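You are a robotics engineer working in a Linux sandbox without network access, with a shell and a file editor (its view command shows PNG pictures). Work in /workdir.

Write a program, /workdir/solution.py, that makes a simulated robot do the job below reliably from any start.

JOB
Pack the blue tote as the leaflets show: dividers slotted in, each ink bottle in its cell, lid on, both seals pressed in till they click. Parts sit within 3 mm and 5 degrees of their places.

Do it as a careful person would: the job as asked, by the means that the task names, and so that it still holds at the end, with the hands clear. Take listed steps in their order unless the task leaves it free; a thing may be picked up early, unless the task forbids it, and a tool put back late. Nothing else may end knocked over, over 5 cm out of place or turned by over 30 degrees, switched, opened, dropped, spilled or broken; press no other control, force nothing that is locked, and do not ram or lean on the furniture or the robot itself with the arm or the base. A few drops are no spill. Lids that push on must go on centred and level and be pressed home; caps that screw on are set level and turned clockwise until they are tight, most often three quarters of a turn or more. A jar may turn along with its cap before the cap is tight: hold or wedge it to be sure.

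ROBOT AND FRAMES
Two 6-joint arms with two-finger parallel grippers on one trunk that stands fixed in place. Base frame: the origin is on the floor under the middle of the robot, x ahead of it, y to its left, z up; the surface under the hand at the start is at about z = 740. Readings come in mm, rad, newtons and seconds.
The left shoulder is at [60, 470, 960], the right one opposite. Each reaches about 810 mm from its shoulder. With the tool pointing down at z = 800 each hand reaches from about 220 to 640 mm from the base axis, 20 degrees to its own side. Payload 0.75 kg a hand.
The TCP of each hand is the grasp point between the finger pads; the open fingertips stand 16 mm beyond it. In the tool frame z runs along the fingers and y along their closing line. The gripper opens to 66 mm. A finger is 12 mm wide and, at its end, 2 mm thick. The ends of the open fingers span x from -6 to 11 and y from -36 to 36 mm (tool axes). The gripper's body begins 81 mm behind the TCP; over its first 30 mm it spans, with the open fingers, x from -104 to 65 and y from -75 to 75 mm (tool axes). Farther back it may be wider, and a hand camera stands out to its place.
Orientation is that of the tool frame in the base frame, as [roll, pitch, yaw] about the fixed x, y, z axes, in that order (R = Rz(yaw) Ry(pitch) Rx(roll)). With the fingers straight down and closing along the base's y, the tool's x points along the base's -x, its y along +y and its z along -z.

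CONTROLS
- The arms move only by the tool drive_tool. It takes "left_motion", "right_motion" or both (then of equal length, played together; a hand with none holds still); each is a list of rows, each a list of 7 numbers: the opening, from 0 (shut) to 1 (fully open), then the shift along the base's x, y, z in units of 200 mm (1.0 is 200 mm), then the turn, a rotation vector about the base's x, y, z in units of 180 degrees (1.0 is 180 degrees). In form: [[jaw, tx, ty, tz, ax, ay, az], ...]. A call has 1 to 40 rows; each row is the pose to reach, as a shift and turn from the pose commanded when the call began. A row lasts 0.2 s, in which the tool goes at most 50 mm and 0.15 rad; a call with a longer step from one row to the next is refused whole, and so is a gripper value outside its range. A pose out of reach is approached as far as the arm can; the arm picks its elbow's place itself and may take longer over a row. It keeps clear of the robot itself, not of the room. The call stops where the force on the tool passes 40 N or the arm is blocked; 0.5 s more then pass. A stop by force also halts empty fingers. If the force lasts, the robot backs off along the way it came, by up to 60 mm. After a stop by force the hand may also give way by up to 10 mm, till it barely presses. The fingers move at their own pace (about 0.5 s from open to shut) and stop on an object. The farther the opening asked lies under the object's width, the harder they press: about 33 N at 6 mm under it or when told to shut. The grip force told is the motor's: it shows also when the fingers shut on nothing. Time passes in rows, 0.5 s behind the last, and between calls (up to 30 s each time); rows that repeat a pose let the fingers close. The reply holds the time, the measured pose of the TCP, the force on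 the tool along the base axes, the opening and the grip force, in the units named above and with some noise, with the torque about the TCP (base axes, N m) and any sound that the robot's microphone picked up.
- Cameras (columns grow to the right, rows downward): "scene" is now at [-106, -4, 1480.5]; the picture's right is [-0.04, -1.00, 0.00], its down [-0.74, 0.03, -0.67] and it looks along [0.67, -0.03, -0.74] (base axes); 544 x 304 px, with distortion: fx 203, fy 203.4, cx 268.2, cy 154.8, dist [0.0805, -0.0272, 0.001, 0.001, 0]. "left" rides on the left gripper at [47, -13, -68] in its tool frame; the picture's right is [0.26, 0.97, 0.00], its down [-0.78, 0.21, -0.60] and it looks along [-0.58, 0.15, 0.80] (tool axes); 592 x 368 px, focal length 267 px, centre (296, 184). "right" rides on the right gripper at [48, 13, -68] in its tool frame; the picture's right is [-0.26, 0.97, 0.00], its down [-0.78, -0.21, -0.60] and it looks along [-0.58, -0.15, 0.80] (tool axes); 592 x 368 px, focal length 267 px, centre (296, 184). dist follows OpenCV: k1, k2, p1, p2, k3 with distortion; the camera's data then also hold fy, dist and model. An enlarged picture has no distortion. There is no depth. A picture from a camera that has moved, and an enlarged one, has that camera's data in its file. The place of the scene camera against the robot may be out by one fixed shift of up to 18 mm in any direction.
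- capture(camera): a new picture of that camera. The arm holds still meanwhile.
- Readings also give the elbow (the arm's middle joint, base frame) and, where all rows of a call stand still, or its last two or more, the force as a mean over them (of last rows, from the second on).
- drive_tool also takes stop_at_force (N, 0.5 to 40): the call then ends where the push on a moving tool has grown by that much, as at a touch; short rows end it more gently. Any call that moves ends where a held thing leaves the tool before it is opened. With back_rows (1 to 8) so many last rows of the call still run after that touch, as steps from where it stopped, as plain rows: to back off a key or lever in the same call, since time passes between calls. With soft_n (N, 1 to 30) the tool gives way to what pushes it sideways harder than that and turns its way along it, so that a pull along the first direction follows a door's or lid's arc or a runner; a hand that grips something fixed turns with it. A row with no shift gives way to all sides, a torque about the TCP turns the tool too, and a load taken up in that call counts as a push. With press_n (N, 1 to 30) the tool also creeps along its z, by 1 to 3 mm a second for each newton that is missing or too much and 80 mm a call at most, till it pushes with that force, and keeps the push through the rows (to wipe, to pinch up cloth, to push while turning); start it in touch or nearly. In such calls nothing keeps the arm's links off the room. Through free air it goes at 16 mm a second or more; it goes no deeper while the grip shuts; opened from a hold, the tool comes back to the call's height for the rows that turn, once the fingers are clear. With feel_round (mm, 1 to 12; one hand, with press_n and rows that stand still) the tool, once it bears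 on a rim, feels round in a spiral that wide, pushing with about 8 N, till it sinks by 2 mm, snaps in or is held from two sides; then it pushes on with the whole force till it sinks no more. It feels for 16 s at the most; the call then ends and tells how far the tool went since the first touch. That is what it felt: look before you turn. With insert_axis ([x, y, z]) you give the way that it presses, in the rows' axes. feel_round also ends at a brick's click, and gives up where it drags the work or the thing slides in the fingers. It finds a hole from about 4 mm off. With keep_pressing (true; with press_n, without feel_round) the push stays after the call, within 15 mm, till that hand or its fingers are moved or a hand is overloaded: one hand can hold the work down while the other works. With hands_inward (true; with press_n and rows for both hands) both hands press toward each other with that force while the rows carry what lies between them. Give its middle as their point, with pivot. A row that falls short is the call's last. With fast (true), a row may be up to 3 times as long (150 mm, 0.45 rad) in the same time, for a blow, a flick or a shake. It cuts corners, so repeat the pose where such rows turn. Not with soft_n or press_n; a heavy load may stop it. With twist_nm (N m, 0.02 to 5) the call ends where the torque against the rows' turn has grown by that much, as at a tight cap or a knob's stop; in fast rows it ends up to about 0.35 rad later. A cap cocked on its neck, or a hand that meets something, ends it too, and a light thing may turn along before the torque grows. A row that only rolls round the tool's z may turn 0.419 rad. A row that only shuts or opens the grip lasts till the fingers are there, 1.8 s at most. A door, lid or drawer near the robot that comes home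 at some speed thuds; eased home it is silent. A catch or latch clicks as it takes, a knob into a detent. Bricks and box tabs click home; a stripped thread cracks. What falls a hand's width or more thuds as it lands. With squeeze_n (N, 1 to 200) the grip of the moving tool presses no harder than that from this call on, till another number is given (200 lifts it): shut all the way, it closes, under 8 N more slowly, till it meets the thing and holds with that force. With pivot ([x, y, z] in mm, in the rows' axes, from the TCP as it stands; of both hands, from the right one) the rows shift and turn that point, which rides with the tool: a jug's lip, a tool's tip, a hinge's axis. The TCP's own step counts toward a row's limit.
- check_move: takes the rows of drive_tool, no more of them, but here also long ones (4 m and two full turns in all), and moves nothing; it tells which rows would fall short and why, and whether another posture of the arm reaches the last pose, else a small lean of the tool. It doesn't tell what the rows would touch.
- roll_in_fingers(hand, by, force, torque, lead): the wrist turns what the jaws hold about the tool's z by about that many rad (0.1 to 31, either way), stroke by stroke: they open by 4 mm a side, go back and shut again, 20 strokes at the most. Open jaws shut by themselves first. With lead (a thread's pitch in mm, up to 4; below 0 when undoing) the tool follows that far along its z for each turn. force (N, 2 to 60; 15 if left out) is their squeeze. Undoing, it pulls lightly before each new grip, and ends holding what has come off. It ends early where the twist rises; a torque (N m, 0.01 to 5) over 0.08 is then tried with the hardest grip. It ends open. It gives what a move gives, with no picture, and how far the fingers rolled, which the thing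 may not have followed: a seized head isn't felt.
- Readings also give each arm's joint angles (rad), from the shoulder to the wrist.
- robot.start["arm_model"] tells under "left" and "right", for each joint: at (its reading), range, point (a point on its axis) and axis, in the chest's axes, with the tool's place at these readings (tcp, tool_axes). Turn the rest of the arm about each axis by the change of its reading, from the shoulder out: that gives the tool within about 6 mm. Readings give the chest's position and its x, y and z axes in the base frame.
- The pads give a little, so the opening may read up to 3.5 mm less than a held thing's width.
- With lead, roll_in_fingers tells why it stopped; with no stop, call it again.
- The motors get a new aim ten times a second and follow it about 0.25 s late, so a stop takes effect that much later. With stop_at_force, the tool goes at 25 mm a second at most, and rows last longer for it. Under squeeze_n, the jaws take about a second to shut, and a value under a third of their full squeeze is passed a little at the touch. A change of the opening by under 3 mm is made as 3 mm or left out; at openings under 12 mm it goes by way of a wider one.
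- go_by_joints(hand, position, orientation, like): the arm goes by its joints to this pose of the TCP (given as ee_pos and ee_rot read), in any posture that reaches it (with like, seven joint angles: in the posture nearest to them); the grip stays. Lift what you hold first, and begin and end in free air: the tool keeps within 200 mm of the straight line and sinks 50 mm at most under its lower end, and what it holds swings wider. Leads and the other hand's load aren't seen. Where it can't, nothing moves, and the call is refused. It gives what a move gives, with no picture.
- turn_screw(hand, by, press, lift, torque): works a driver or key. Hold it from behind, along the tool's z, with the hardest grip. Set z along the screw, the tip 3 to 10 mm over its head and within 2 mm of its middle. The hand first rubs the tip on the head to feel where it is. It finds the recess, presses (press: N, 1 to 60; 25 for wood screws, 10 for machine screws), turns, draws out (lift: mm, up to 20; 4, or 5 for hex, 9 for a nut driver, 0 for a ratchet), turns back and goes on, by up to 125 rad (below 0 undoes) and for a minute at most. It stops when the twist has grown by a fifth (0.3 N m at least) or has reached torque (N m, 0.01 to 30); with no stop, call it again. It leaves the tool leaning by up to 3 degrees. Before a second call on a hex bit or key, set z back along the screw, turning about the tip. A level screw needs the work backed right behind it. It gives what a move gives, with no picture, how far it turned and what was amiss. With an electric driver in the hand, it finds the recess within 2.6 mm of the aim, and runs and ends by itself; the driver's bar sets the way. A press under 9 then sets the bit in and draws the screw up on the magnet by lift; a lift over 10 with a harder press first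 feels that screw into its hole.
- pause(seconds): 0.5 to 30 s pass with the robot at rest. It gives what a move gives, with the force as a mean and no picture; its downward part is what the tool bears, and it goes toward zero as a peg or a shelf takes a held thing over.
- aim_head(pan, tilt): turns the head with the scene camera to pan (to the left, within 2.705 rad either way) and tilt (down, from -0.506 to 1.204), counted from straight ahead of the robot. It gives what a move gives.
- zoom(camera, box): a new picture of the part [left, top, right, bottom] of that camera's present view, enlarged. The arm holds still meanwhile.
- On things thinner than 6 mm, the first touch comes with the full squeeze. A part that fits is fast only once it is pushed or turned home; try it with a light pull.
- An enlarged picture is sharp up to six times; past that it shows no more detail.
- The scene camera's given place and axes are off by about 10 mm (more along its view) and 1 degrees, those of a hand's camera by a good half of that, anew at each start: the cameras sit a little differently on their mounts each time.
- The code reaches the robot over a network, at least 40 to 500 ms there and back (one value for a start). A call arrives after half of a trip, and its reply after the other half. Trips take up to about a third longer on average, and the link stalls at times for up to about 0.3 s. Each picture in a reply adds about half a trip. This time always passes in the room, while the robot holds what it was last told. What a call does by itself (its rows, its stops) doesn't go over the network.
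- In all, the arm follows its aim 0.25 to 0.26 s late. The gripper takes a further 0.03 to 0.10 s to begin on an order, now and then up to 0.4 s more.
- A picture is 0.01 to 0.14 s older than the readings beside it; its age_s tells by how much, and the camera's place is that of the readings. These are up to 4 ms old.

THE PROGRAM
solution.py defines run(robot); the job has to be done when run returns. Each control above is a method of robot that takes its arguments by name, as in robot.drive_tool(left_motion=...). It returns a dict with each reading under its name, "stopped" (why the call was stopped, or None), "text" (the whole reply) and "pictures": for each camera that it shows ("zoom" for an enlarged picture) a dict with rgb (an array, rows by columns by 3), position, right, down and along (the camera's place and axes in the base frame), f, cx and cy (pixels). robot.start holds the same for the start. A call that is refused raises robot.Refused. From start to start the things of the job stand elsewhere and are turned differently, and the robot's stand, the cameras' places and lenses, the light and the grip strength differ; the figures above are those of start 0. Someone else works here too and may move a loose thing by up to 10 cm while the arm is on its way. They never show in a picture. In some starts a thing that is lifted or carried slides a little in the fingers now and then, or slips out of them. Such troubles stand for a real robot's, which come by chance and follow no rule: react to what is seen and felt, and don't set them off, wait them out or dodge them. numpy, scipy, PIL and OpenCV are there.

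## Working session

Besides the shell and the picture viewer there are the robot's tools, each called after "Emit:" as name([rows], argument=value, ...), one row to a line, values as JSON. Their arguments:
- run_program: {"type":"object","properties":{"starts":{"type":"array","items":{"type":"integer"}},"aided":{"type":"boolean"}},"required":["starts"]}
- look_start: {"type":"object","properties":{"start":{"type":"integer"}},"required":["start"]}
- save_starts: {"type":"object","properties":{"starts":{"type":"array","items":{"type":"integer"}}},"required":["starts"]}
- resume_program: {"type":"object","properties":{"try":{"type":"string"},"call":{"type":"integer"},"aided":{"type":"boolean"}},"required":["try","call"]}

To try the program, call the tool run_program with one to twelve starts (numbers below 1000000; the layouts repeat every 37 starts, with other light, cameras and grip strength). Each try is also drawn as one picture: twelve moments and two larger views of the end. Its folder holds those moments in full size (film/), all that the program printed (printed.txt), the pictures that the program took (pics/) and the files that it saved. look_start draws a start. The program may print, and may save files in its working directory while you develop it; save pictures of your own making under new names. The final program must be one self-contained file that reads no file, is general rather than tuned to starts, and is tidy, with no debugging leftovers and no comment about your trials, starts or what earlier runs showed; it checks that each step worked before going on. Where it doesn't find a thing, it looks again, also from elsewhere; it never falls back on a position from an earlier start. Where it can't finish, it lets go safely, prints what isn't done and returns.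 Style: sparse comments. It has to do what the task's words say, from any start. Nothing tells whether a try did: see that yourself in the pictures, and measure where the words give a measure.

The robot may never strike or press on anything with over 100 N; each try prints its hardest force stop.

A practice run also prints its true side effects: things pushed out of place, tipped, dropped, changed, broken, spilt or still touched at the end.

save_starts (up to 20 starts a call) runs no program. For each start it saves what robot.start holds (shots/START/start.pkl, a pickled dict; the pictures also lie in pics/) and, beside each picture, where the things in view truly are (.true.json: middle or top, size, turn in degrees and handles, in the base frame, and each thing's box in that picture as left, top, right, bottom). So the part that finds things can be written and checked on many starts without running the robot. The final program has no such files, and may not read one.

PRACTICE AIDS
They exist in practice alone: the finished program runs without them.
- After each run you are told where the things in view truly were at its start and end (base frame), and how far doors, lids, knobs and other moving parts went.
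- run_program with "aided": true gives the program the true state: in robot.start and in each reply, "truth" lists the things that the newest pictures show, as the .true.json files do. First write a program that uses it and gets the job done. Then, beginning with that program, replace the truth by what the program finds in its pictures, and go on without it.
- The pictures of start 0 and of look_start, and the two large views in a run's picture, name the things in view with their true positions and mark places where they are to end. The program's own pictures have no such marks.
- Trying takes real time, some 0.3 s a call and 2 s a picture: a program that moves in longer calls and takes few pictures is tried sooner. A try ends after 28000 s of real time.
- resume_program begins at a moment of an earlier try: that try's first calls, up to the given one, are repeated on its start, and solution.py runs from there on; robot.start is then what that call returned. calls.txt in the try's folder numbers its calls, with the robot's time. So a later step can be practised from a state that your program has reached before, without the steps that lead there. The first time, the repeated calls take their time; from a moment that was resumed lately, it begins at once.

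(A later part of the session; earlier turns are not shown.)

```bash
cd /workdir; cat src/f_room.py
```

```text
# ---------------------------------------------------------------- the table and what is on it

SLOTS = [(LONG, flat(0, 36, 0, 8))] + [(SHORT, flat(x, y, 0, 8)) for x, y in ((-78, 0), (78, 0), (-78, -36), (78, -36))]
# For each kind of thing: how many there are, and the heights, half size and roundness of the patch that it shows.
KINDS = {TOTE: (1, [50], (135, 100), False), RACK: (1, [25], (150, 60), False), LID: (1, [12], (162, 70), False),
         HOLDER: (1, [18], (48, 19), False), **{BOTTLE[c]: (2, [42, 52, 64], (22, 22), True) for c in ("green", "yellow", "red")},
         BOTTLE["black"]: (2, [12, 30, 46, 62], (22, 22), True), SEAL: (2, [10], (11, 11), True)}
REVERSED = pose((0, 0, 48), rx(np.pi))
AROUND = [0 * X] + [r * rz(k * np.pi / 3 + a) @ X for r, a in ((0.22, 0), (0.44, np.pi / 6)) for k in range(6)]
SLANTS = [np.eye(3)] + [rz(k * np.pi / 5) @ ry(tilt * DEG) for tilt in (28, 56, 84, 112) for k in range(10)]
FOREARM = Shape("link", None, [block((0, 300), (-35, 35), (-35, 35))])


class Room:
    """Knows the arms, the cameras and the things, and looks at them."""

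    def __init__(self, robot):
        self.robot, self.rig = robot, Rig(robot.start)
        self.arms = {hand: Arm(robot, hand) for hand in HANDS}
        self.things, self.casts, self.held, self.trims, self.last, self.table = [], {}, {}, {}, None, None
        self.tote, self.fallen, self.rng = Thing(TOTE, flat(520, 0, np.pi / 2)), set(), np.random.default_rng(1)
        self.frames = {hand: robot.start["pictures"][hand] for hand in HANDS}

    def rest_joints(self, hand):
        """At rest a hand keeps out of the way, and its camera watches the tote from the side."""
        x, y = np.clip(self.tote.pose[:2, 3], (470, -240), (600, 240))
        across = max(260, 370 + SIDE[hand] * y)
        R = rx(SIDE[hand] * np.arctan2(across, 340)) @ DOWN
        return inverse(hand, self.lookout(hand, (x, y, TABLE + RIM), R, 1.05 * np.hypot(across, 340), 0.4))

    def bodies(self, camera):
        for hand, (thing, grip) in self.held.items():
            thing.pose = self.arms[hand].tool() @ inv(grip)
        found = [(t, t.shape, t.pose) for t in self.things] + [("trunk", TRUNK, np.eye(4))]
        for hand, arm in self.arms.items():
            elbow, wrist, T = links(hand, arm.q + arm.offset)
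            found.append((hand, gripper(round(arm.width), hand == camera), T))
            if hand != camera:
                along = unit(wrist - elbow)
                across = unit(np.cross(Z, along))
                found.append((hand, FOREARM, pose(elbow, np.c_[along, across, np.cross(along, across)])))
        return found

    def snap(self, camera, points=None):
        """A picture; with points, an enlarged one that holds them."""
        whole = self.frames[camera]
        size = np.array(whole["rgb"].shape[1::-1])
        if points is None:
            picture = self.robot.capture(camera=camera)["pictures"][camera]
        else:
            C = apply(inv(self.rig.camera(camera, self.arms[camera].q if camera in HANDS else None)), points)
            uv = C[:, :2] / np.maximum(C[:, 2:], 20)
            if whole.get("dist") is not None:
                r2 = (uv ** 2).sum(1, keepdims=True)
                uv = uv * (1 + whole["dist"][0] * r2 + whole["dist"][1] * r2 ** 2)
            uv = uv * whole["f"] + [whole["cx"], whole["cy"]]
            half = size * np.clip(0.55 * (np.ptp(uv, axis=0) / size).max(), 1 / 12, 0.499)
            middle = np.clip((uv.min(0) + uv.max(0)) / 2, half, size - half)
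            box = [float(v) for v in np.r_[middle - half, middle + half]]
            picture = self.robot.zoom(camera=camera, box=box)["pictures"]["zoom"]
        view = View(picture, camera, self.arms[camera].q if camera in HANDS else None)
        view.pose, view.bodies = self.rig.camera(camera, view.q), self.bodies(camera)
        view.vague = [thing for thing, grip in self.held.values()]
        if camera in self.trims:
            view.pose, view.trimmed = self.trims[camera] @ view.told, True
        self.balance(view)
        return view

    def balance(self, view):
        """The camera's colour cast and the picture's brightness, told by the bare table."""
        casts = self.casts.setdefault(view.camera, [])
        P = MAP[40:240:5, 130:630:5].reshape(-1, 3)
        P = P[view.inside(view.project(P))]
        P = P[~view.covered(P, grow=8)]
        if len(P) > 40:
            rgb = lookup(cv2.blur(view.rgb, (3, 3)), view.project(P)[None])[0]
            hue, middle = chroma(rgb), TABLE_HUE + (np.median(casts, 0) if casts else 0)
            for width in (0.25, 0.15, 0.1, 0.08):
                bare = np.linalg.norm(hue - middle, axis=1) < width
                middle = np.median(hue[bare], 0) if bare.any() else middle
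            if bare.mean() > 0.3:
                view.level = np.median(rgb[bare, 0])
                if bare.sum() > 150:
                    casts.append(middle - TABLE_HUE)
        if casts:
            view.cast = np.median(casts, 0).astype(np.float32)

    def overview(self):
        half = np.array([(x, y, TABLE + 30) for x in (280, 760) for y in (0, 630)] + [(210, 300, TABLE)])
        return [self.snap("scene", half * [1, s, 1]) for s in (1, -1)]

    def unexplained(self, view, colour, shady=True):
        """Where the view shows the colour and no known body accounts for it, nor, if shady, a body's shaded side."""
        shown = np.maximum(view.member(colour), view.member("grey") if colour == "black" else 0)
        known = [(t, t.shape, t.pose) for t in self.things if t.group is not TOTE or colour != self.top().shape.colour]
        for owner, shape, T in [b for b in view.bodies if isinstance(b[0], str)] + known:
            if shape.colour == colour or colour in ("grey", "black") and (shady or not shape.colour):
                for solid in shape.solids:
                    view.blot(shown, apply(T, solid.corners))
        return shown

    def plan_view(self, views, colour, heights):
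        """How much each map cell, taken at these heights, shows the colour where no known body accounts for it."""
        total, count = np.zeros((2,) + MAP.shape[:2], np.float32)
        for view in views:
            shown = self.unexplained(view, colour)
            for height in heights:
                uv = view.project(MAP + height * Z)
                total += lookup(shown, uv) * view.inside(uv)
                count += view.inside(uv)
        return total / np.maximum(count, 1)

    def measure_table(self, views):
        """The part of the table that lies before the leaflets."""
        bare = cv2.morphologyEx((self.plan_view(views, "table", [0]) > 0.3).astype(np.uint8), cv2.MORPH_OPEN, np.ones((7, 7)))
        parts = cv2.connectedComponents(bare)[1]
        central = np.bincount(parts[MAP_X < 680][:, np.abs(MAP_Y) < 430].ravel())
        bare = np.isin(parts, 1 + np.flatnonzero(central[1:] > 1500))
        area = cv2.fillConvexPoly(np.zeros(bare.shape, np.uint8), cv2.convexHull(np.argwhere(bare)[:, ::-1].astype(np.int32)), 1)
        far = max(660, np.percentile((bare * MAP_X[:, None]).max(0)[np.abs(MAP_Y) < 300], 70))
        area[MAP_X > far] = 0
        self.table = Table(2 * cv2.distanceTransform(np.pad(area, 1), cv2.DIST_L2, 3)[1:-1, 1:-1], far)

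    def spots(self, views, colour, heights, half, round_=False, most=5):
        """Likely places (x, y, yaw) of a patch of this colour and half size."""
        shown = self.plan_view(views, colour, heights)
        n = int(norm(half) / 2) + 22
        grid = 2.0 * np.stack(np.mgrid[-n:n + 1, -n:n + 1], -1)
        yaws, scores = [0.0] if round_ else np.arange(30) * np.pi / 30, []
        for yaw in yaws:
            local = np.abs(grid @ rz(yaw)[:2, :2])
            out = np.linalg.norm(local, axis=2) - half[0] if round_ else (local - half).max(2)
            core, halo = out < 0, (out > 14) & (out < 32)
            scores.append(cv2.filter2D(shown, -1, (core / core.sum() - 0.6 * halo / halo.sum()).astype(np.float32)))
        scores = np.array(scores)
        best, found = scores.max(0), []
        best[self.table.inland < 0.6 * min(half) if self.table else MAP_X > 700] = 0
        while len(found) < most and best.max() > 0.15:
            i, j = np.unravel_index(best.argmax(), best.shape)
            found.append((MAP_X[i], MAP_Y[j], yaws[scores[:, i, j].argmax()]))
            best[np.linalg.norm(MAP - MAP[i, j], axis=2) < max(22, 1.6 * min(half))] = 0
        return found

    def begin(self):
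        for hand, arm in self.arms.items():
            arm.home(self.rest_joints(hand))
        self.robot.aim_head(pan=0.0, tilt=0.85)
        self.frames["scene"] = self.robot.capture(camera="scene")["pictures"]["scene"]
        self.rig.head = camera_of(self.frames["scene"])
        self.moor()
        for hand in HANDS:
            for attempt in range(4):
                before = copy.deepcopy(self.rig)
                if self.calibrate(hand):
                    break
                self.rig = before
                self.moor()
            else:
                raise Trouble(f"the {hand} arm could not be calibrated")
        for hand, arm in self.arms.items():
            arm.offset = self.rig.offset(hand)
        self.measure_table(self.overview())

    def guesses(self, top, views):
        """Poses at which the tote or its lid may stand, each with a close view."""
        (heights, half), z, was = KINDS[top.shape][1:3], top.pose[2, 3], yaw_of(top.pose)
        for x, y, yaw in self.spots(views, top.shape.colour, np.add(heights, z - TABLE), half, most=3):
            T = flat(x, y, was + wrap(yaw - was, np.pi), z)
            view = self.close_up(Thing(top.shape, T), margin=50)
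            for swing in (0, 8, -8, 16, -16, 24, -24):
                yield T @ flat(0, 0, swing * DEG, 0), view

    def moor(self):
        """Finds the tote, by which the arms are calibrated."""
        self.things = []
        for attempt in range(3):
            for T, view in self.guesses(self.tote, self.overview()):
                self.rig.moor(T)
                if self.rig.learn(view, self.tote):
                    self.tote.pose, self.things = self.rig.tote(), [self.tote]
                    return
        raise Trouble("the tote is not to be seen")

    def lookout(self, hand, target, R, distance, up=0.33):
        """The tool pose that has the target in the open part of the hand camera's picture."""
        return pose(target - R @ apply(self.rig.lens(hand), distance * unit([0, -up, 1])), R)

    def calibrate(self, hand):
        """Views the tote from several poses; tells whether that worked and the tote has stayed where it was."""
        arm, rig = self.arms[hand], self.rig
        target, home = apply(rig.tote(), RIM * Z), bearing_of(hand, rig.tote()[:3, 3])
        T = np.array([self.lookout(hand, target, leaning(home + b, t, r), d)
                      for b, t, r, d in self.rng.uniform((-1, 0, -1.7, 270), (1, 1.1, 1.7, 430), (500, 4))])
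        T = T[(strain(hand, T) < 2.2) & (T[:, 2, 3] > TABLE + 200) & (T[:, 1, 3] * SIDE[hand] < 120)][:60]
        choices = [(q, rig.slopes(hand, q, False)[1]) for q in inverses(hand, T)[0]]
        noise, views, spare = spread(0.5, 0.5, 0.6, 0.15, 0.12, 0.08), [], max(0, len(choices) - 11)
        while len(choices) > spare and len(views) < 7:
            worth = [np.linalg.slogdet(J @ rig.doubt @ J.T + noise)[1] - 0.5 * np.abs(q - arm.q).max() for q, J in choices]
            arm.jaw = OPEN if len(views) < 4 else 44
            arm.swing(choices.pop(int(np.argmax(worth)))[0], pace=40)
            view = self.snap(hand)
            if rig.learn(view, self.tote):
                views.append((view, round(arm.width)))
        fingers = 0
        for view, width in views:
            view.pose = rig.camera(hand, view.q)
            fingers += rig.learn(view, Thing(gripper(width), None))
        arm.jaw = OPEN
        arm.swing(self.rest_joints(hand), pace=40)
        self.tote.pose = rig.tote()
        fit = Fit(TOTE, self.tote.pose, resting(self.tote, 4, 2), [self.close_up(self.tote)], self.tote)
        return len(views) >= 5 and fingers >= 2 and fit.sure() and norm(gap(self.tote.pose, fit.pose)[:3]) < 2.5

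    def bulk(self, arm):
        """Points on the gripper and its load, and the things that they have to clear."""
        points, load = np.vstack(hand_skin(round(max(arm.jaw, arm.width))))[::3], None
        if arm.hand in self.held:
            load, grip = self.held[arm.hand]
            points = np.vstack([points, apply(inv(grip), load.shape.skin)])
        return points, [t for t in self.things if t is not load] + self.table.fixtures

    def above(self, arm, T, margin=8):
        """The lowest tool pose over T that is clear of everything."""
        points, things = self.bulk(arm)
        return shifted(T, max(0, Relief(things, T).rise(T[None], points, margin).max()) * Z)

    def travel(self, arm, goal, pace=35.0):
        """Takes the tool to the goal, high enough to clear everything on the way."""
        if arm.adrift:
            with contextlib.suppress(self.robot.Refused):
                arm.home(arm.q)
        hand, start = arm.hand, arm.tool()
        self.trims.pop(hand, None)
        points, things = self.bulk(arm)
        relief = Relief(things, [flat(x, y, 0) for x in (0, 900) for y in (-900, 900)])
        lows = [apply(T, points)[:, 2].min() for T in (start, goal)]
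        far = norm((start - goal)[:2, 3]) > 150
        for level in np.arange(TABLE + RIM + 8 if far else min(lows + [1000]), 1100, 12):
            a, b = (arm.joints(within_reach(hand, shifted(T, (level - low) * Z)) if level > low else T) for T, low in zip((start, goal), lows))
            T = np.array([forward(hand, q + arm.offset) for q in np.linspace(a, b, int(np.abs(b - a).max() / 0.04) + 2)])
            if relief.rise(T, points, 16).max() <= 0:
                break
        stops = [q for q, low in zip((a, b), lows) if level > low + 1]
        must(arm.swing(*stops, arm.joints(goal), pace=pace), "the arm was stopped")

    def rest(self, hand):
        arm = self.arms[hand]
        if np.abs(arm.q - self.rest_joints(hand)).max() > 0.05:
            self.travel(arm, forward(hand, self.rest_joints(hand) + arm.offset), 45)
        if hand not in self.held and arm.jaw < OPEN:
            arm.grip(OPEN, 3)

    def vantage(self, hand, points, choices, but=None):
        """Of (tool pose, cost) choices, the best one from which the hand's camera sees the points."""
        T, cost = np.reshape([c[0] for c in choices], (-1, 4, 4)), np.array([c[1] for c in choices])
        cost = cost + strain(hand, T)
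        T, cost = T[cost < np.inf], cost[cost < np.inf]
        if not len(T):
            return None
        cost += np.where(Relief(self.things + self.table.fixtures, T).rise(T, np.vstack(hand_skin(OPEN))[::3], 16)[0] < 0, 0, np.inf)
        for other, arm in self.arms.items():
            if other != hand:
                body = np.linspace(arm.tool()[:3, 3], links(other, arm.q)[1], 4)
                apart = [np.linalg.norm(T[:, None, :3, 3] - back * T[:, None, :3, 2] - body, axis=2).min(1) for back in (0, 100, 200)]
                cost[np.min(apart, 0) < 210] = np.inf
        view, best, bound = View(self.frames[hand], hand), None, np.inf
        still = [b for b in self.bodies(hand) if b[0] != hand]
        for i in np.argsort(cost)[:40]:
            if cost[i] >= bound:
                break
            view.pose, view.bodies = T[i] @ self.rig.lens(hand), still + [(hand, gripper(round(self.arms[hand].jaw), True), T[i])]
            seen = (view.inside(view.project(points), 8) & ~view.covered(points, but)).mean()
            if cost[i] + 8 * (1 - seen) < bound and seen > 0.3:
                best, bound = T[i], cost[i] + 8 * (1 - seen)
        return best

    def find(self, shape):
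        return [t for t in self.things if t.shape is shape]

    def top(self):
        """The tote, or its lid once that is on."""
        return next((t for t in self.find(LID) if t.place is not None), self.tote)

    def shove(self, thing, T):
        step = T @ inv(thing.pose)
        for t in {thing} | {t for t in self.things if thing.group and t.group is thing.group}:
            t.pose = step @ t.pose

    def refit(self, thing, view, mm, deg, around=True):
        """Fits the thing near its pose, a seal either way round, and moves it there if it is really seen."""
        shape, views = thing.shape, [view]
        fit = Fit(shape, thing.pose, resting(thing, mm, deg), views, thing)
        if around and shape.profiles and fit.share < 0.75:
            doubt = resting(thing, shape.radius / 11, deg, 3 if view.camera in HANDS else 0.6)
            fits = [Fit(shape, shifted(thing.pose, shape.radius * d), doubt, views, thing) for d in AROUND]
            fit = max([fit] + [f for f in fits if f.share > 0.7 and f.score > fit.score + 8 and f.sure()], key=lambda f: f.score)
        if shape is SEAL:
            other = Fit(SEAL, fit.pose @ REVERSED, resting(thing, mm, deg), views, thing)
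            fit = other if other.score > fit.score + 8 else fit
        if not fit.sure() or thing is not self.tote and not self.coverage(thing, fit.pose, views) > 0.22:
            return None
        if thing in self.things:
            self.shove(thing, fit.pose)
        thing.pose = fit.pose
        return fit

    @staticmethod
    def coverage(thing, T, views, least=1):
        """How much of the thing's visible surface, at the pose T, has its colour."""
        P, shown = apply(T, thing.shape.core), []
        for view in views:
            seen = view.inside(view.project(P)) & ~view.covered(P, thing)
            if seen.any():
                shown += list(lookup(view.member(thing.shape.colour), view.project(P[seen])[None])[0])
        return np.mean(shown) if len(shown) >= least else np.nan

    def close_up(self, thing, camera="scene", margin=12):
        corners = thing.shape.corners
        return self.snap(camera, apply(thing.pose, corners + margin * np.sign(corners - thing.shape.middle)))

    def register(self, views, mark):
        """Corrects the views' poses by a thing whose place is known; gives those that can be relied on."""
        fits = {}
        for view in views:
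            doubt = spread(1.2, 1.2, 0.3, 0.05, 0.05, 0.3) if view.trimmed else spread(1.5, 1.5, 1, 0.25, 0.25, 0.4)
            doubt = moved(doubt, pose(-mark.shape.middle))
            if view.camera in HANDS and not view.trimmed:
                doubt += moved(spread(0.3, 0.3, 0.3, 0.2, 0.2, 0.2), inv(view.pose) @ mark.pose)
            fits[view] = Fit(mark.shape, mark.pose, doubt, [view], mark)
        good = [view for view, fit in fits.items() if fit.sure(20)]
        must(good or all(fit.expected < 60 for fit in fits.values()), f"the {mark.name} is not where it was")
        for view in good:
            view.pose = mark.pose @ inv(fits[view].pose) @ view.pose
        return [view for view in views if view in good or view.trimmed]

    def watch(self, margin=12):
        """Ties the resting cameras to the tote, and gives their views of it."""
        top = self.top()
        views = self.register([self.close_up(top, camera, margin) for camera in ("scene",) + HANDS if camera not in self.held], top)
        self.trims = {view.camera: view.pose @ inv(view.told) for view in views}
        return views

    def stirred(self, thing, views):
        """Whether the picture has changed where the thing stands."""
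        P, changes = apply(thing.pose, thing.shape.skin), []
        for old, new in zip(self.last, views):
            seen = new.inside(new.project(P)) & ~new.covered(P, thing) & ~old.covered(P, thing)
            if seen.any():
                a, b = (lookup(cv2.blur(v.rgb, (3, 3)), new.project(P[seen])[None])[0] / v.level for v in (old, new))
                changes += list(np.abs(a - b).max(1) > 0.1 + 0.15 * np.minimum(a, b).max(1))
        return len(changes) > 0.25 * len(P) and np.mean(changes) > 0.15

    def lacking(self):
        counts = {**{shape: kind[0] for shape, kind in KINDS.items()}, LONG: 1, SHORT: 3}
        return [shape for shape, n in counts.items() if sum(t.shape is shape for t in self.things) < n]

    def examine(self, shape, guesses, view, mm, deg):
        """The guesses that fit, with their scores."""
        found = []
        for T in guesses:
            thing = Thing(shape, T)
            fit = self.refit(thing, view, mm, deg, len(guesses) == 1) and self.refit(thing, view, 2, 3, False)
            if fit:
                found.append((fit.share + self.coverage(thing, thing.pose, [view]), thing))
        return found

    def adopt(self, found):
        for score, thing in sorted(found, key=lambda f: -f[0]):
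            core = apply(thing.pose, thing.shape.core)
            taken = max((np.mean(s.distance(apply(inv(t.pose), core)) < 0) for t in self.things for s in t.shape.solids), default=0)
            if score > 0.85 and taken < 0.1 and thing.shape in self.lacking():
                self.things.append(thing)

    def identify(self, shape, x, y, yaw, camera):
        """The poses in which the shape fits at this spot, standing or lying on whatever is there."""
        T = flat(x, y, wrap(yaw + np.pi / 2, np.pi) - np.pi / 2)
        ground = Relief(self.things, T).rise(np.array([shifted(T, 8 * d) for d in (X, -X, Y, -Y)]), [(0, 0, 0)], 1).min() - 1
        T = shifted(T, ground * (ground < 25) * Z)
        view = self.close_up(Thing(shape, T @ LYING[SEAL] if shape is SEAL else T), camera, 25)
        if shape is SEAL:
            usual, toppled, mm, deg = T @ shape.turns[:12:2] @ LYING[SEAL], [T @ pose(-16 * Z) @ REVERSED], 5, 12
        else:
            usual = [T @ flat(0, 0, swing * DEG, 0) for swing in ((0,) if shape in BOTTLES else (0, 8, -8))]
            toppled, mm, deg = T @ shape.turns[::2] @ LYING[shape] if shape in BOTTLES else [], 11, 4
        found = self.examine(shape, usual, view, mm, deg)
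        if shape in self.fallen:
            found += [(score - 0.15, thing) for score, thing in self.examine(shape, toppled, view, mm, 12)]
        return found

    def seek(self, views):
        """Looks in these views for whatever is not known."""
        camera = views[0].camera
        for shape in self.lacking():
            for view in views:
                view.bodies = self.bodies(camera)
            found = []
            if shape in KINDS:
                for spot in self.spots(views, shape.colour, *KINDS[shape][1:]):
                    found += self.identify(shape, *spot, camera)
                    self.adopt([f for f in found if f[0] > 1.5])
                    if shape not in self.lacking():
                        break
            for rack in self.find(RACK):
                for kind, at in SLOTS:
                    if kind is shape and all(norm((t.pose - rack.pose @ at)[:3, 3]) > 15 for t in self.find(shape)):
                        view = self.close_up(Thing(shape, rack.pose @ at), camera, 25)
                        for score, thing in self.examine(shape, [rack.pose @ at], view, 2, 1):
                            thing.group = RACK
                            found.append((score, thing))
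            self.adopt(found)

    def rummage(self, shape):
        """Looks on and in the tote for a fallen thing at any slant, where all the resting cameras see its colour."""
        views = self.watch(45)
        maps = [self.unexplained(view, shape.colour, False) for view in views]
        glow = lambda P: np.prod([0.1 + lookup(shown, view.project(P)) for view, shown in zip(views, maps)], 0).mean(-1)
        middles, found = apply(self.tote.pose, lattice((-170, 170), (-80, 80), (40, 130), 10)), []
        peak = middles[glow(middles[:, None] + shape.core - shape.middle).argmax()]
        for R in SLANTS:
            T = np.array([pose(peak + d, R) @ pose(-shape.middle) for d in lattice((-20, 20), (-20, 20), (-25, 15), 5)])
            T = T[Relief(self.things, T).rise(T, shape.core, 1)[0] < 5]
            if len(T):
                T = T[glow(np.array([apply(P, shape.core) for P in T])).argmax()]
                found.append(Fit(shape, T, moved(spread(5, 5, 5, 10, 10, 1), pose(-shape.middle)), views))
        for fit in sorted(found, key=lambda f: -f.score)[:1]:
            thing = Thing(shape, fit.pose)
            self.adopt([(fit.share + self.coverage(thing, fit.pose, views), thing)] * (fit.sure(40) and fit.share > 0.65))

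    def track_tote(self, views):
        """Finds the tote, open or closed, also where it has been moved to with all that is in it."""
        top = self.top()
        before = top.pose
        if self.refit(top, self.close_up(top), 5, 3):
            return
        for T, view in self.guesses(top, views):
            self.shove(top, T)
            if self.refit(top, view, 25, 4) and self.refit(top, self.close_up(top), 5, 3):
                return
        self.shove(top, before)
        raise Trouble("the tote is not to be seen")

    def survey(self):
        """Brings the places of all things up to date."""
        for hand in HANDS:
            self.rest(hand)
        self.trims = {}
        views = self.overview()
        self.track_tote(views)
        held = [thing for thing, grip in self.held.values()]
        for thing in [t for t in self.things if t not in held and (not t.group or t.shape is RACK)]:
            if thing.failures or self.stirred(thing, views):
                if not self.refit(thing, self.close_up(thing), 5, 3):
                    self.things = [t for t in self.things if t is not thing and not (thing.shape is RACK and t.group is RACK)]
        self.last = views
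        for shape in self.fallen.intersection(self.lacking(), BOTTLES):
            self.rummage(shape)
        self.seek(views)

    def search(self):
        """Looks with the hands' cameras for whatever is not known, most of all where the scene camera cannot see."""
        P = MAP[::10, ::10][self.table.inland[::10, ::10] > 0] + 10 * Z
        for t in self.things:
            P = P[np.min([s.distance(apply(inv(t.pose), P)) for s in t.shape.solids], 0) > 8]
        hidden = self.last[0].covered(P)
        for P in (P[hidden], P, P[hidden], P):
            for hand, arm in self.arms.items():
                mine = P[P[:, 1] * SIDE[hand] < 0]
                if self.lacking() and len(mine) and hand not in self.held:
                    home = bearing_of(hand, mine.mean(0))
                    choices = [(self.lookout(hand, mine.mean(0), leaning(home + b, t, r), d), 0) for b, t, r, d in self.rng.uniform(
                        (-1, 0, -1.7, 300), (1, 0.8, 1.7, 450), (150, 4))]
                    T = self.vantage(hand, mine, [c for c in choices if c[0][2, 3] > TABLE + 170])
                    if T is not None:
                        self.travel(arm, T)
                        self.seek([self.snap(hand)])
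                        self.rest(hand)
```

```bash
cd /workdir; cat src/g_work.py
```

```text
# ---------------------------------------------------------------- handling

MASS = {LONG: 0.03, SHORT: 0.015, LID: 0.15, SEAL: 0.0, TOTE: 0.0, **{b: 0.1 for b in BOTTLES}}
# The heights over its place at which a part is lined up and at which it has found its way in.
ENTRY = {LONG: (65, 43), SHORT: (65, 43), LID: (12, 0), SEAL: (20, 7), **{b: (58, 25) for b in BOTTLES}}


class Packer(Room):
    """Carries out the planner's moves."""

    def __init__(self, robot):
        super().__init__(robot)
        self.begun, self.missed, self.fresh, self.left = None, [], None, []

    def visit(self, arm, thing, R):
        """A view of the thing from close by, with the tool turned as nearly like R as may be."""
        P = apply(thing.pose, thing.shape.core)
        P = P[P[:, 2] >= np.median(P[:, 2])]
        upright = unit(np.cross(R[:, 2], -Z)) * np.arccos(np.clip(-R[2, 2], -1, 1))
        near = 130 + 0.7 * thing.shape.radius
        choices = [(self.lookout(arm.hand, P.mean(0), turn(s * upright) @ R, near + d),
                    d / 60 + 2 * s * norm(upright) + thing.failures * self.rng.random())
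                   for d in (0, 30, 70, 120, 180) for s in (0, 0.35, 0.7, 1)]
        T = self.vantage(arm.hand, P, choices, thing)
        if T is None:
            return self.close_up(thing)
        self.travel(arm, T)
        return self.snap(arm.hand) if thing.shape.radius > 50 else self.close_up(thing, arm.hand)

    def surroundings(self, arm, thing):
        """The hand's and the scene camera's views of the thing and the place below the hand."""
        below = arm.tool()[:3, 3] * [1, 1, 0] + [(x, y, TABLE) for x in (-90, 90) for y in (-130, 130)]
        return [self.snap(arm.hand), self.snap("scene", np.vstack([below, apply(thing.pose, thing.shape.corners)]))]

    def check_near(self, thing, views):
        """Raises Trouble if the thing or a loose neighbour is missing from its place."""
        for t in self.things:
            if t is thing is not self.tote or not t.group and not thing.failures and norm((t.pose - thing.pose)[:2, 3]) < 150 + t.shape.radius:
                must(not self.coverage(t, t.pose, views, len(t.shape.core) / 2) < 0.12, f"the {t.name} is not where it was")

    def opening(self, thing, T, width):
        """How wide the fingers may open round the thing at the tool pose T."""
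        if not width:
            return 0
        relief = Relief([t for t in self.things if t is not thing] + self.table.fixtures, T)
        costs = {width + more: relief.crowding(T[None], width + more)[0] for more in (9, 14, 20)}
        return max(w for w, cost in costs.items() if cost <= costs[width + 9] < np.inf or w == width + 9)

    def approach(self, arm, move):
        """Looks at the thing from close by, and brings the fingers down to it."""
        thing, planned = move.thing, move.thing.pose
        mark = self.find(RACK)[0] if thing.group is RACK else thing
        arm.jaw = OPEN
        view = self.visit(arm, thing, (thing.pose @ move.take)[:3, :3])
        must(self.refit(mark, view, 2.5, 1.5 if mark.group else 3), f"the {mark.name} is not where it was")
        off = gap(planned, thing.pose)
        must(norm(off[:3]) < 12 * (1 + thing.failures) and norm(off[3:]) < 20 * DEG, f"the {thing.name} lies otherwise than it seemed")
        over = within_reach(arm.hand, self.above(arm, thing.pose @ move.take, 16), 595)
        self.travel(arm, over)
        views = self.surroundings(arm, mark)
        self.check_near(mark, views)
        fit = Fit(mark.shape, mark.pose, resting(mark, 1, 0.5 if mark.group else 2), views[:1], mark)
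        must(fit.share > (0.6 if mark.shape.radius > 150 else 0.35) or fit.expected < 40, f"the {mark.name} is not where it was")
        if fit.share > 0.7 and fit.count > 30:
            self.shove(mark, fit.pose)
        T = thing.pose @ move.take
        arm.grip(self.opening(thing, T, move.width), 2)
        for height in sorted({self.above(arm, T)[2, 3] - T[2, 3], 12}, reverse=True):
            must(arm.slide(within_reach(arm.hand, shifted(T, height * Z), 597)), "the hand was stopped")
            arm.settle(within_reach(arm.hand, shifted(T, height * Z), 597), 1.0, 3, learn=height > 12)
        must(arm.slide(T, learn=False), "the hand was stopped")
        must(norm(arm.settle(T, 1.0, 3, learn=False) * [0.7, 0.7, 1]) < 3.5, f"the hand does not get round the {thing.name}")

    def rake(self, arm, move):
        self.approach(arm, move)
        self.things.remove(move.thing)
        arm.slide(shifted(move.thing.pose @ move.take, move.step), 4, learn=False)
        self.withdraw(arm)

    def grasp(self, arm, move):
        thing = move.thing
        self.approach(arm, move)
        grip = inv(thing.pose) @ arm.tool()
        must(max(1.2, 0.78 * move.width - 1) < arm.grip(0) < move.width + 3, f"the {thing.name} is not between the fingers")
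        if thing is not self.top():
            self.held[arm.hand] = thing, move.take @ nudge(gap(move.take, grip) * [1, 0, 1, 0, 1, 0])
            thing.group, arm.load, self.begun = None, MASS[thing.shape], move

    def release(self, arm, thing, width):
        if self.held.pop(arm.hand, None):
            self.begun = None
        arm.load = 0.0
        arm.grip(self.opening(thing, arm.tool(), width))
        self.withdraw(arm)

    def withdraw(self, arm):
        over = within_reach(arm.hand, shifted(self.above(arm, arm.tool(), 8), 3 * Z), 595)
        must(arm.slide(over, 8, learn=False), "the hand was stopped")

    def sight(self, arm, mark, error, play, needed=True):
        """Measures how the load sits in the fingers, and gives the tool's true pose within the one that is read."""
        thing, grip = self.held[arm.hand]
        views = self.surroundings(arm, mark or thing)
        own = views[0]
        own.pose = arm.tool() @ error @ self.rig.lens(arm.hand)
        if mark:
            both = np.vstack([apply(t.pose, t.shape.corners) for t in (thing, mark)])
            views = self.register(views + [self.snap(OTHER[arm.hand], both)], mark)
        else:
            self.check_near(thing, views)
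        tool, fits = own.pose @ inv(self.rig.lens(arm.hand)), []
        for mm, deg in ((1.5 * play, play * (0.15 if thing.shape in BOTTLES else 1.5)), (6, 8)):
            doubt = spread(mm, 0.4, mm, min(deg, 0.6), deg, min(deg, 0.6)) + (own not in views) * spread(2, 2, 2, 0.5, 0.5, 0.5)
            fits.append(Fit(thing.shape, tool @ inv(grip), moved(doubt, inv(grip)), views, thing))
        fit = fits[fits[1].share > fits[0].share + 0.1]
        if fit.sure(10):
            self.held[arm.hand] = thing, inv(fit.pose) @ tool
        must(fit.sure(10) or not needed and arm.width > 0.6 * self.begun.width, f"the {thing.name} is not seen in the hand")
        return inv(arm.tool()) @ tool

    def aim(self, arm, goal, height, error):
        """The pose to be read when the load is at this height over the goal."""
        return shifted(goal @ self.held[arm.hand][1] @ inv(error), height * Z)

    def bring(self, arm, goal, height, error, free=True):
        """Takes the load to this height over the goal; tells how far above that it stays."""
        T = self.aim(arm, goal, height, error)
        must(arm.slide(T, 4, free and height > 10), "the hand was stopped")
        if free:
            arm.settle(T, 0.6, point=apply(inv(T), goal[:3, 3] + height * Z), learn=height > 10)
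        return arm.tool()[2, 3] - T[2, 3]

    def entered(self, arm, goal, error):
        """Whether the load stands straight in the mouth of its place."""
        thing, grip = self.held[arm.hand]
        off = inv(goal) @ arm.tool() @ error @ inv(grip)
        return norm(off[:2, 3]) < 3 and off[2, 3] < ENTRY[thing.shape][1] + 4.5 and norm(off[:2, 2]) < 4 * DEG

    def lower(self, arm, goal, mark, error):
        """Leads the load in; tells whether it may be let go. A divider that binds in the fingers slides home by itself."""
        thing = self.held[arm.hand][0]
        inside = ENTRY[thing.shape][1]
        if thing.shape in BOTTLES:
            if self.bring(arm, goal, inside, error) > 5:
                return False
            early = self.bring(arm, goal, 1.5, error)
            return early < 4 or self.bring(arm, goal, early + 2.5, error) < 4
        if not self.entered(arm, goal, error):
            self.bring(arm, goal, inside, error, False)
        error = self.sight(arm, mark, error, 0.5, False)
        if not self.entered(arm, goal, error):
            return False
        if thing.shape not in DIVIDERS:
            self.press(arm, self.aim(arm, goal, 0, error), 55 if thing.shape is SEAL else 20)
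            return thing.shape is LID or arm.snapped
        for height in (32, 21, 11, 2):
            if self.aim(arm, goal, height, error)[2, 3] < arm.tool()[2, 3]:
                if self.bring(arm, goal, height, error, False) > 5 + 5 * min(thing.failures, 2):
                    break
        return arm.follow([arm.q] * 2, learn=False)

    def insert(self, arm, goal, mark):
        """Lines the load up over its place and leads it in; if it catches, tries a little to either side."""
        thing, error = self.held[arm.hand][0], np.eye(4)
        arm.snapped = False
        if thing.shape in DIVIDERS and self.entered(arm, goal, error) and self.lower(arm, goal, mark, error):
            return
        self.withdraw(arm)
        T, mouth = self.aim(arm, goal, 0, error), ENTRY[thing.shape][0]
        clear = max(mouth, self.above(arm, T)[2, 3] - T[2, 3])
        self.travel(arm, shifted(T, clear * Z), 25)
        sideways = 1.4 * (thing.shape not in BOTTLES) * (X if thing.failures % 2 else Y)
        for goal in (goal, goal @ pose(sideways), goal @ pose(-sideways)):
            error = self.sight(arm, mark, error, 1)
            if clear > mouth + 10:
                self.bring(arm, goal, clear, error)
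            self.bring(arm, goal, mouth, error)
            error = self.sight(arm, mark, error, 0.6)
            self.bring(arm, goal, mouth, error)
            if self.lower(arm, goal, mark, error):
                return
            self.bring(arm, goal, clear, error, False)
        raise Trouble(f"the {thing.name} does not go in")

    def press(self, arm, T, most):
        """Pushes straight down at T, harder step by step, till it clicks."""
        for force in range(0, most + 1, 5):
            arm.load = -force / 9.81
            ran = arm.follow([arm.joints(T)] * 2, learn=False)
            if arm.snapped or not ran:
                break
        arm.load = 0.0
        arm.follow([arm.q] * 2, learn=False)

    def audit(self):
        """Checks the part last packed; before the lid, all the bottles."""
        top, views = self.top(), self.watch()
        packed = [t for t in self.things if t.place is not None and top is self.tote]
        for thing in [t for t in packed if t is self.fresh or t.shape in BOTTLES and self.undone()[0] is LID]:
            T, middle, slotted = thing.pose, thing.shape.middle, thing.shape in DIVIDERS
            wide = spread(0.5, 1, 14, 1, 4, 1) if slotted else spread(5, 5, 3, 3, 3, 1)
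            fits = [Fit(thing.shape, T, moved(doubt, pose(-middle)), views, thing) for doubt in (spread(1.5, 1.5, 0.4, 0.2, 0.2, 0.2), wide)]
            fit = fits[fits[1].share > fits[0].share + 0.1]
            miss = gap(T @ pose(middle), fit.pose @ pose(middle))
            slack = 4 if slotted else 2.2 if placing(thing.place, top.pose[None]).min() < 5 else 3
            if fit.share > 0.5 and (norm(miss[int(slotted):3]) > slack or norm(miss[3:5]) > 4 * DEG):
                thing.pose, thing.place, thing.group = fit.pose, None, None
                thing.failures += 1
            elif fit.share < 0.5 and self.coverage(thing, T, views) < 0.2:
                self.things.remove(thing)
            else:
                thing.failures = 0
        self.fresh = None

    def set_down(self, arm, goal, mark=None):
        self.travel(arm, self.above(arm, self.aim(arm, goal, 0, np.eye(4)), 16), 25)
        error = self.sight(arm, mark, np.eye(4), 1, False)
        self.bring(arm, goal, 6, error)
        self.bring(arm, goal, -1, error, False)

    def carry(self, arm, move):
        thing, mark = move.thing, self.top()
        goal = move.goal @ move.leave @ inv(move.take)
        if move.place is None:
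            self.withdraw(arm)
            self.set_down(arm, goal, mark if goal[2, 3] > TABLE + RIM else None)
        else:
            self.insert(arm, goal, mark)
        thing.pose, thing.place, thing.group = goal, move.place, None if move.place is None else TOTE
        self.release(arm, move.thing, move.width)
        if move.place is None:
            thing.failures = 0
        else:
            self.fresh, self.left = thing, []

    def drag(self, arm, move):
        """Pulls in stages, each time aiming ahead by as much as the tote has held the hand back."""
        self.left.append(self.tote.pose)
        goal, lead = move.goal @ inv(move.thing.pose) @ arm.tool(), np.zeros(3)
        for T in line(arm.tool(), goal, 30) + [goal] * 2:
            ahead = shifted(T @ pose(R=turn(lead[2] * T[2, :3])), np.r_[lead[:2], 0])
            slid = arm.slide(within_reach(arm.hand, ahead, 597), 4, learn=False)
            if not slid:
                break
            lag = np.r_[(T - arm.tool())[:2, 3], rotvec(T[:3, :3] @ arm.tool()[:3, :3].T)[2]]
            lead = np.clip(lead + 0.8 * lag, (-20, -20, -0.12), (20, 20, 0.12))
        arm.follow([arm.q] * 2, learn=False)
        self.shove(move.thing, move.goal if slid else arm.tool() @ inv(move.take))
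        self.release(arm, move.thing, move.width)

    def perform(self, move):
        arm = self.arms[move.hand]
        if isinstance(move, Push):
            return self.rake(arm, move)
        if arm.hand not in self.held:
            self.grasp(arm, move)
        return self.drag(arm, move) if move.thing is self.top() else self.carry(arm, move)

    def check_hold(self):
        """Forgets a thing that has slipped out of the fingers."""
        move = self.begun
        if move and self.arms[move.hand].width < max(1.2, 0.6 * move.width):
            self.things.remove(move.thing)
            self.fallen.add(move.thing.shape)
            self.release(self.arms[move.hand], move.thing, move.width)

    def recover(self, move):
        """Draws back after a failed move, keeping hold of what is still in the hand."""
        arm = self.arms[move.hand]
        move.thing.failures += 1
        if arm.hand in self.held:
            self.check_hold()
            self.withdraw(arm)
        else:
            self.release(arm, move.thing, max(move.width, arm.width - 9))

    def forget(self, stuck):
        """Loose things that keep failing, or that no move can be found for, are to be looked for anew."""
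        due = [PLACES[k][1] for k in Planner(self.things, self.table).now] if stuck else []
        held = [thing for thing, grip in self.held.values()]
        self.things = [t for t in self.things if t.group or t in held or t.failures != 4 and t.shape not in due]

    def next_move(self):
        for attempt in range(4):
            with contextlib.suppress(Trouble):
                self.check_hold()
                self.survey()
                self.forget(attempt % 2)
                if self.lacking() != self.missed or attempt:
                    self.search()
                    self.missed = self.lacking()
                self.audit()
                move = Planner(self.things, self.table, self.begun).next(self.left)
                if move:
                    return move
        raise Trouble(f"no {self.undone()[0].name} is in sight and reach")

    def undone(self):
        return [shape for k, (step, shape, at) in enumerate(PLACES) if all(t.place != k for t in self.things)]

    def work(self):
        self.begin()
        for count in range(70):
            if not self.undone():
                return
            move = self.next_move()
            must(move.thing.failures < 8, f"the {move.thing.name} could not be handled")
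            try:
                self.perform(move)
            except (Trouble, self.robot.Refused) as trouble:
                print(f"trying again: {trouble}")
                with contextlib.suppress(Trouble):
                    self.recover(move)

    def finish(self):
        """Puts back whatever is still held, and takes the hands clear."""
        for hand, arm in self.arms.items():
            with contextlib.suppress(Trouble, self.robot.Refused):
                if hand in self.held:
                    self.set_down(arm, self.begun.origin)
                    self.release(arm, self.begun.thing, self.begun.width)
                if self.table:
                    self.rest(hand)


def run(robot):
    packer = Packer(robot)
    try:
        packer.work()
    except (Trouble, robot.Refused) as trouble:
        print(f"stopped: {trouble}")
    finally:
        packer.finish()
    undone = packer.undone()
    print("not in place: " + ", ".join(shape.name for shape in undone) if undone else "the tote is packed and sealed")
```

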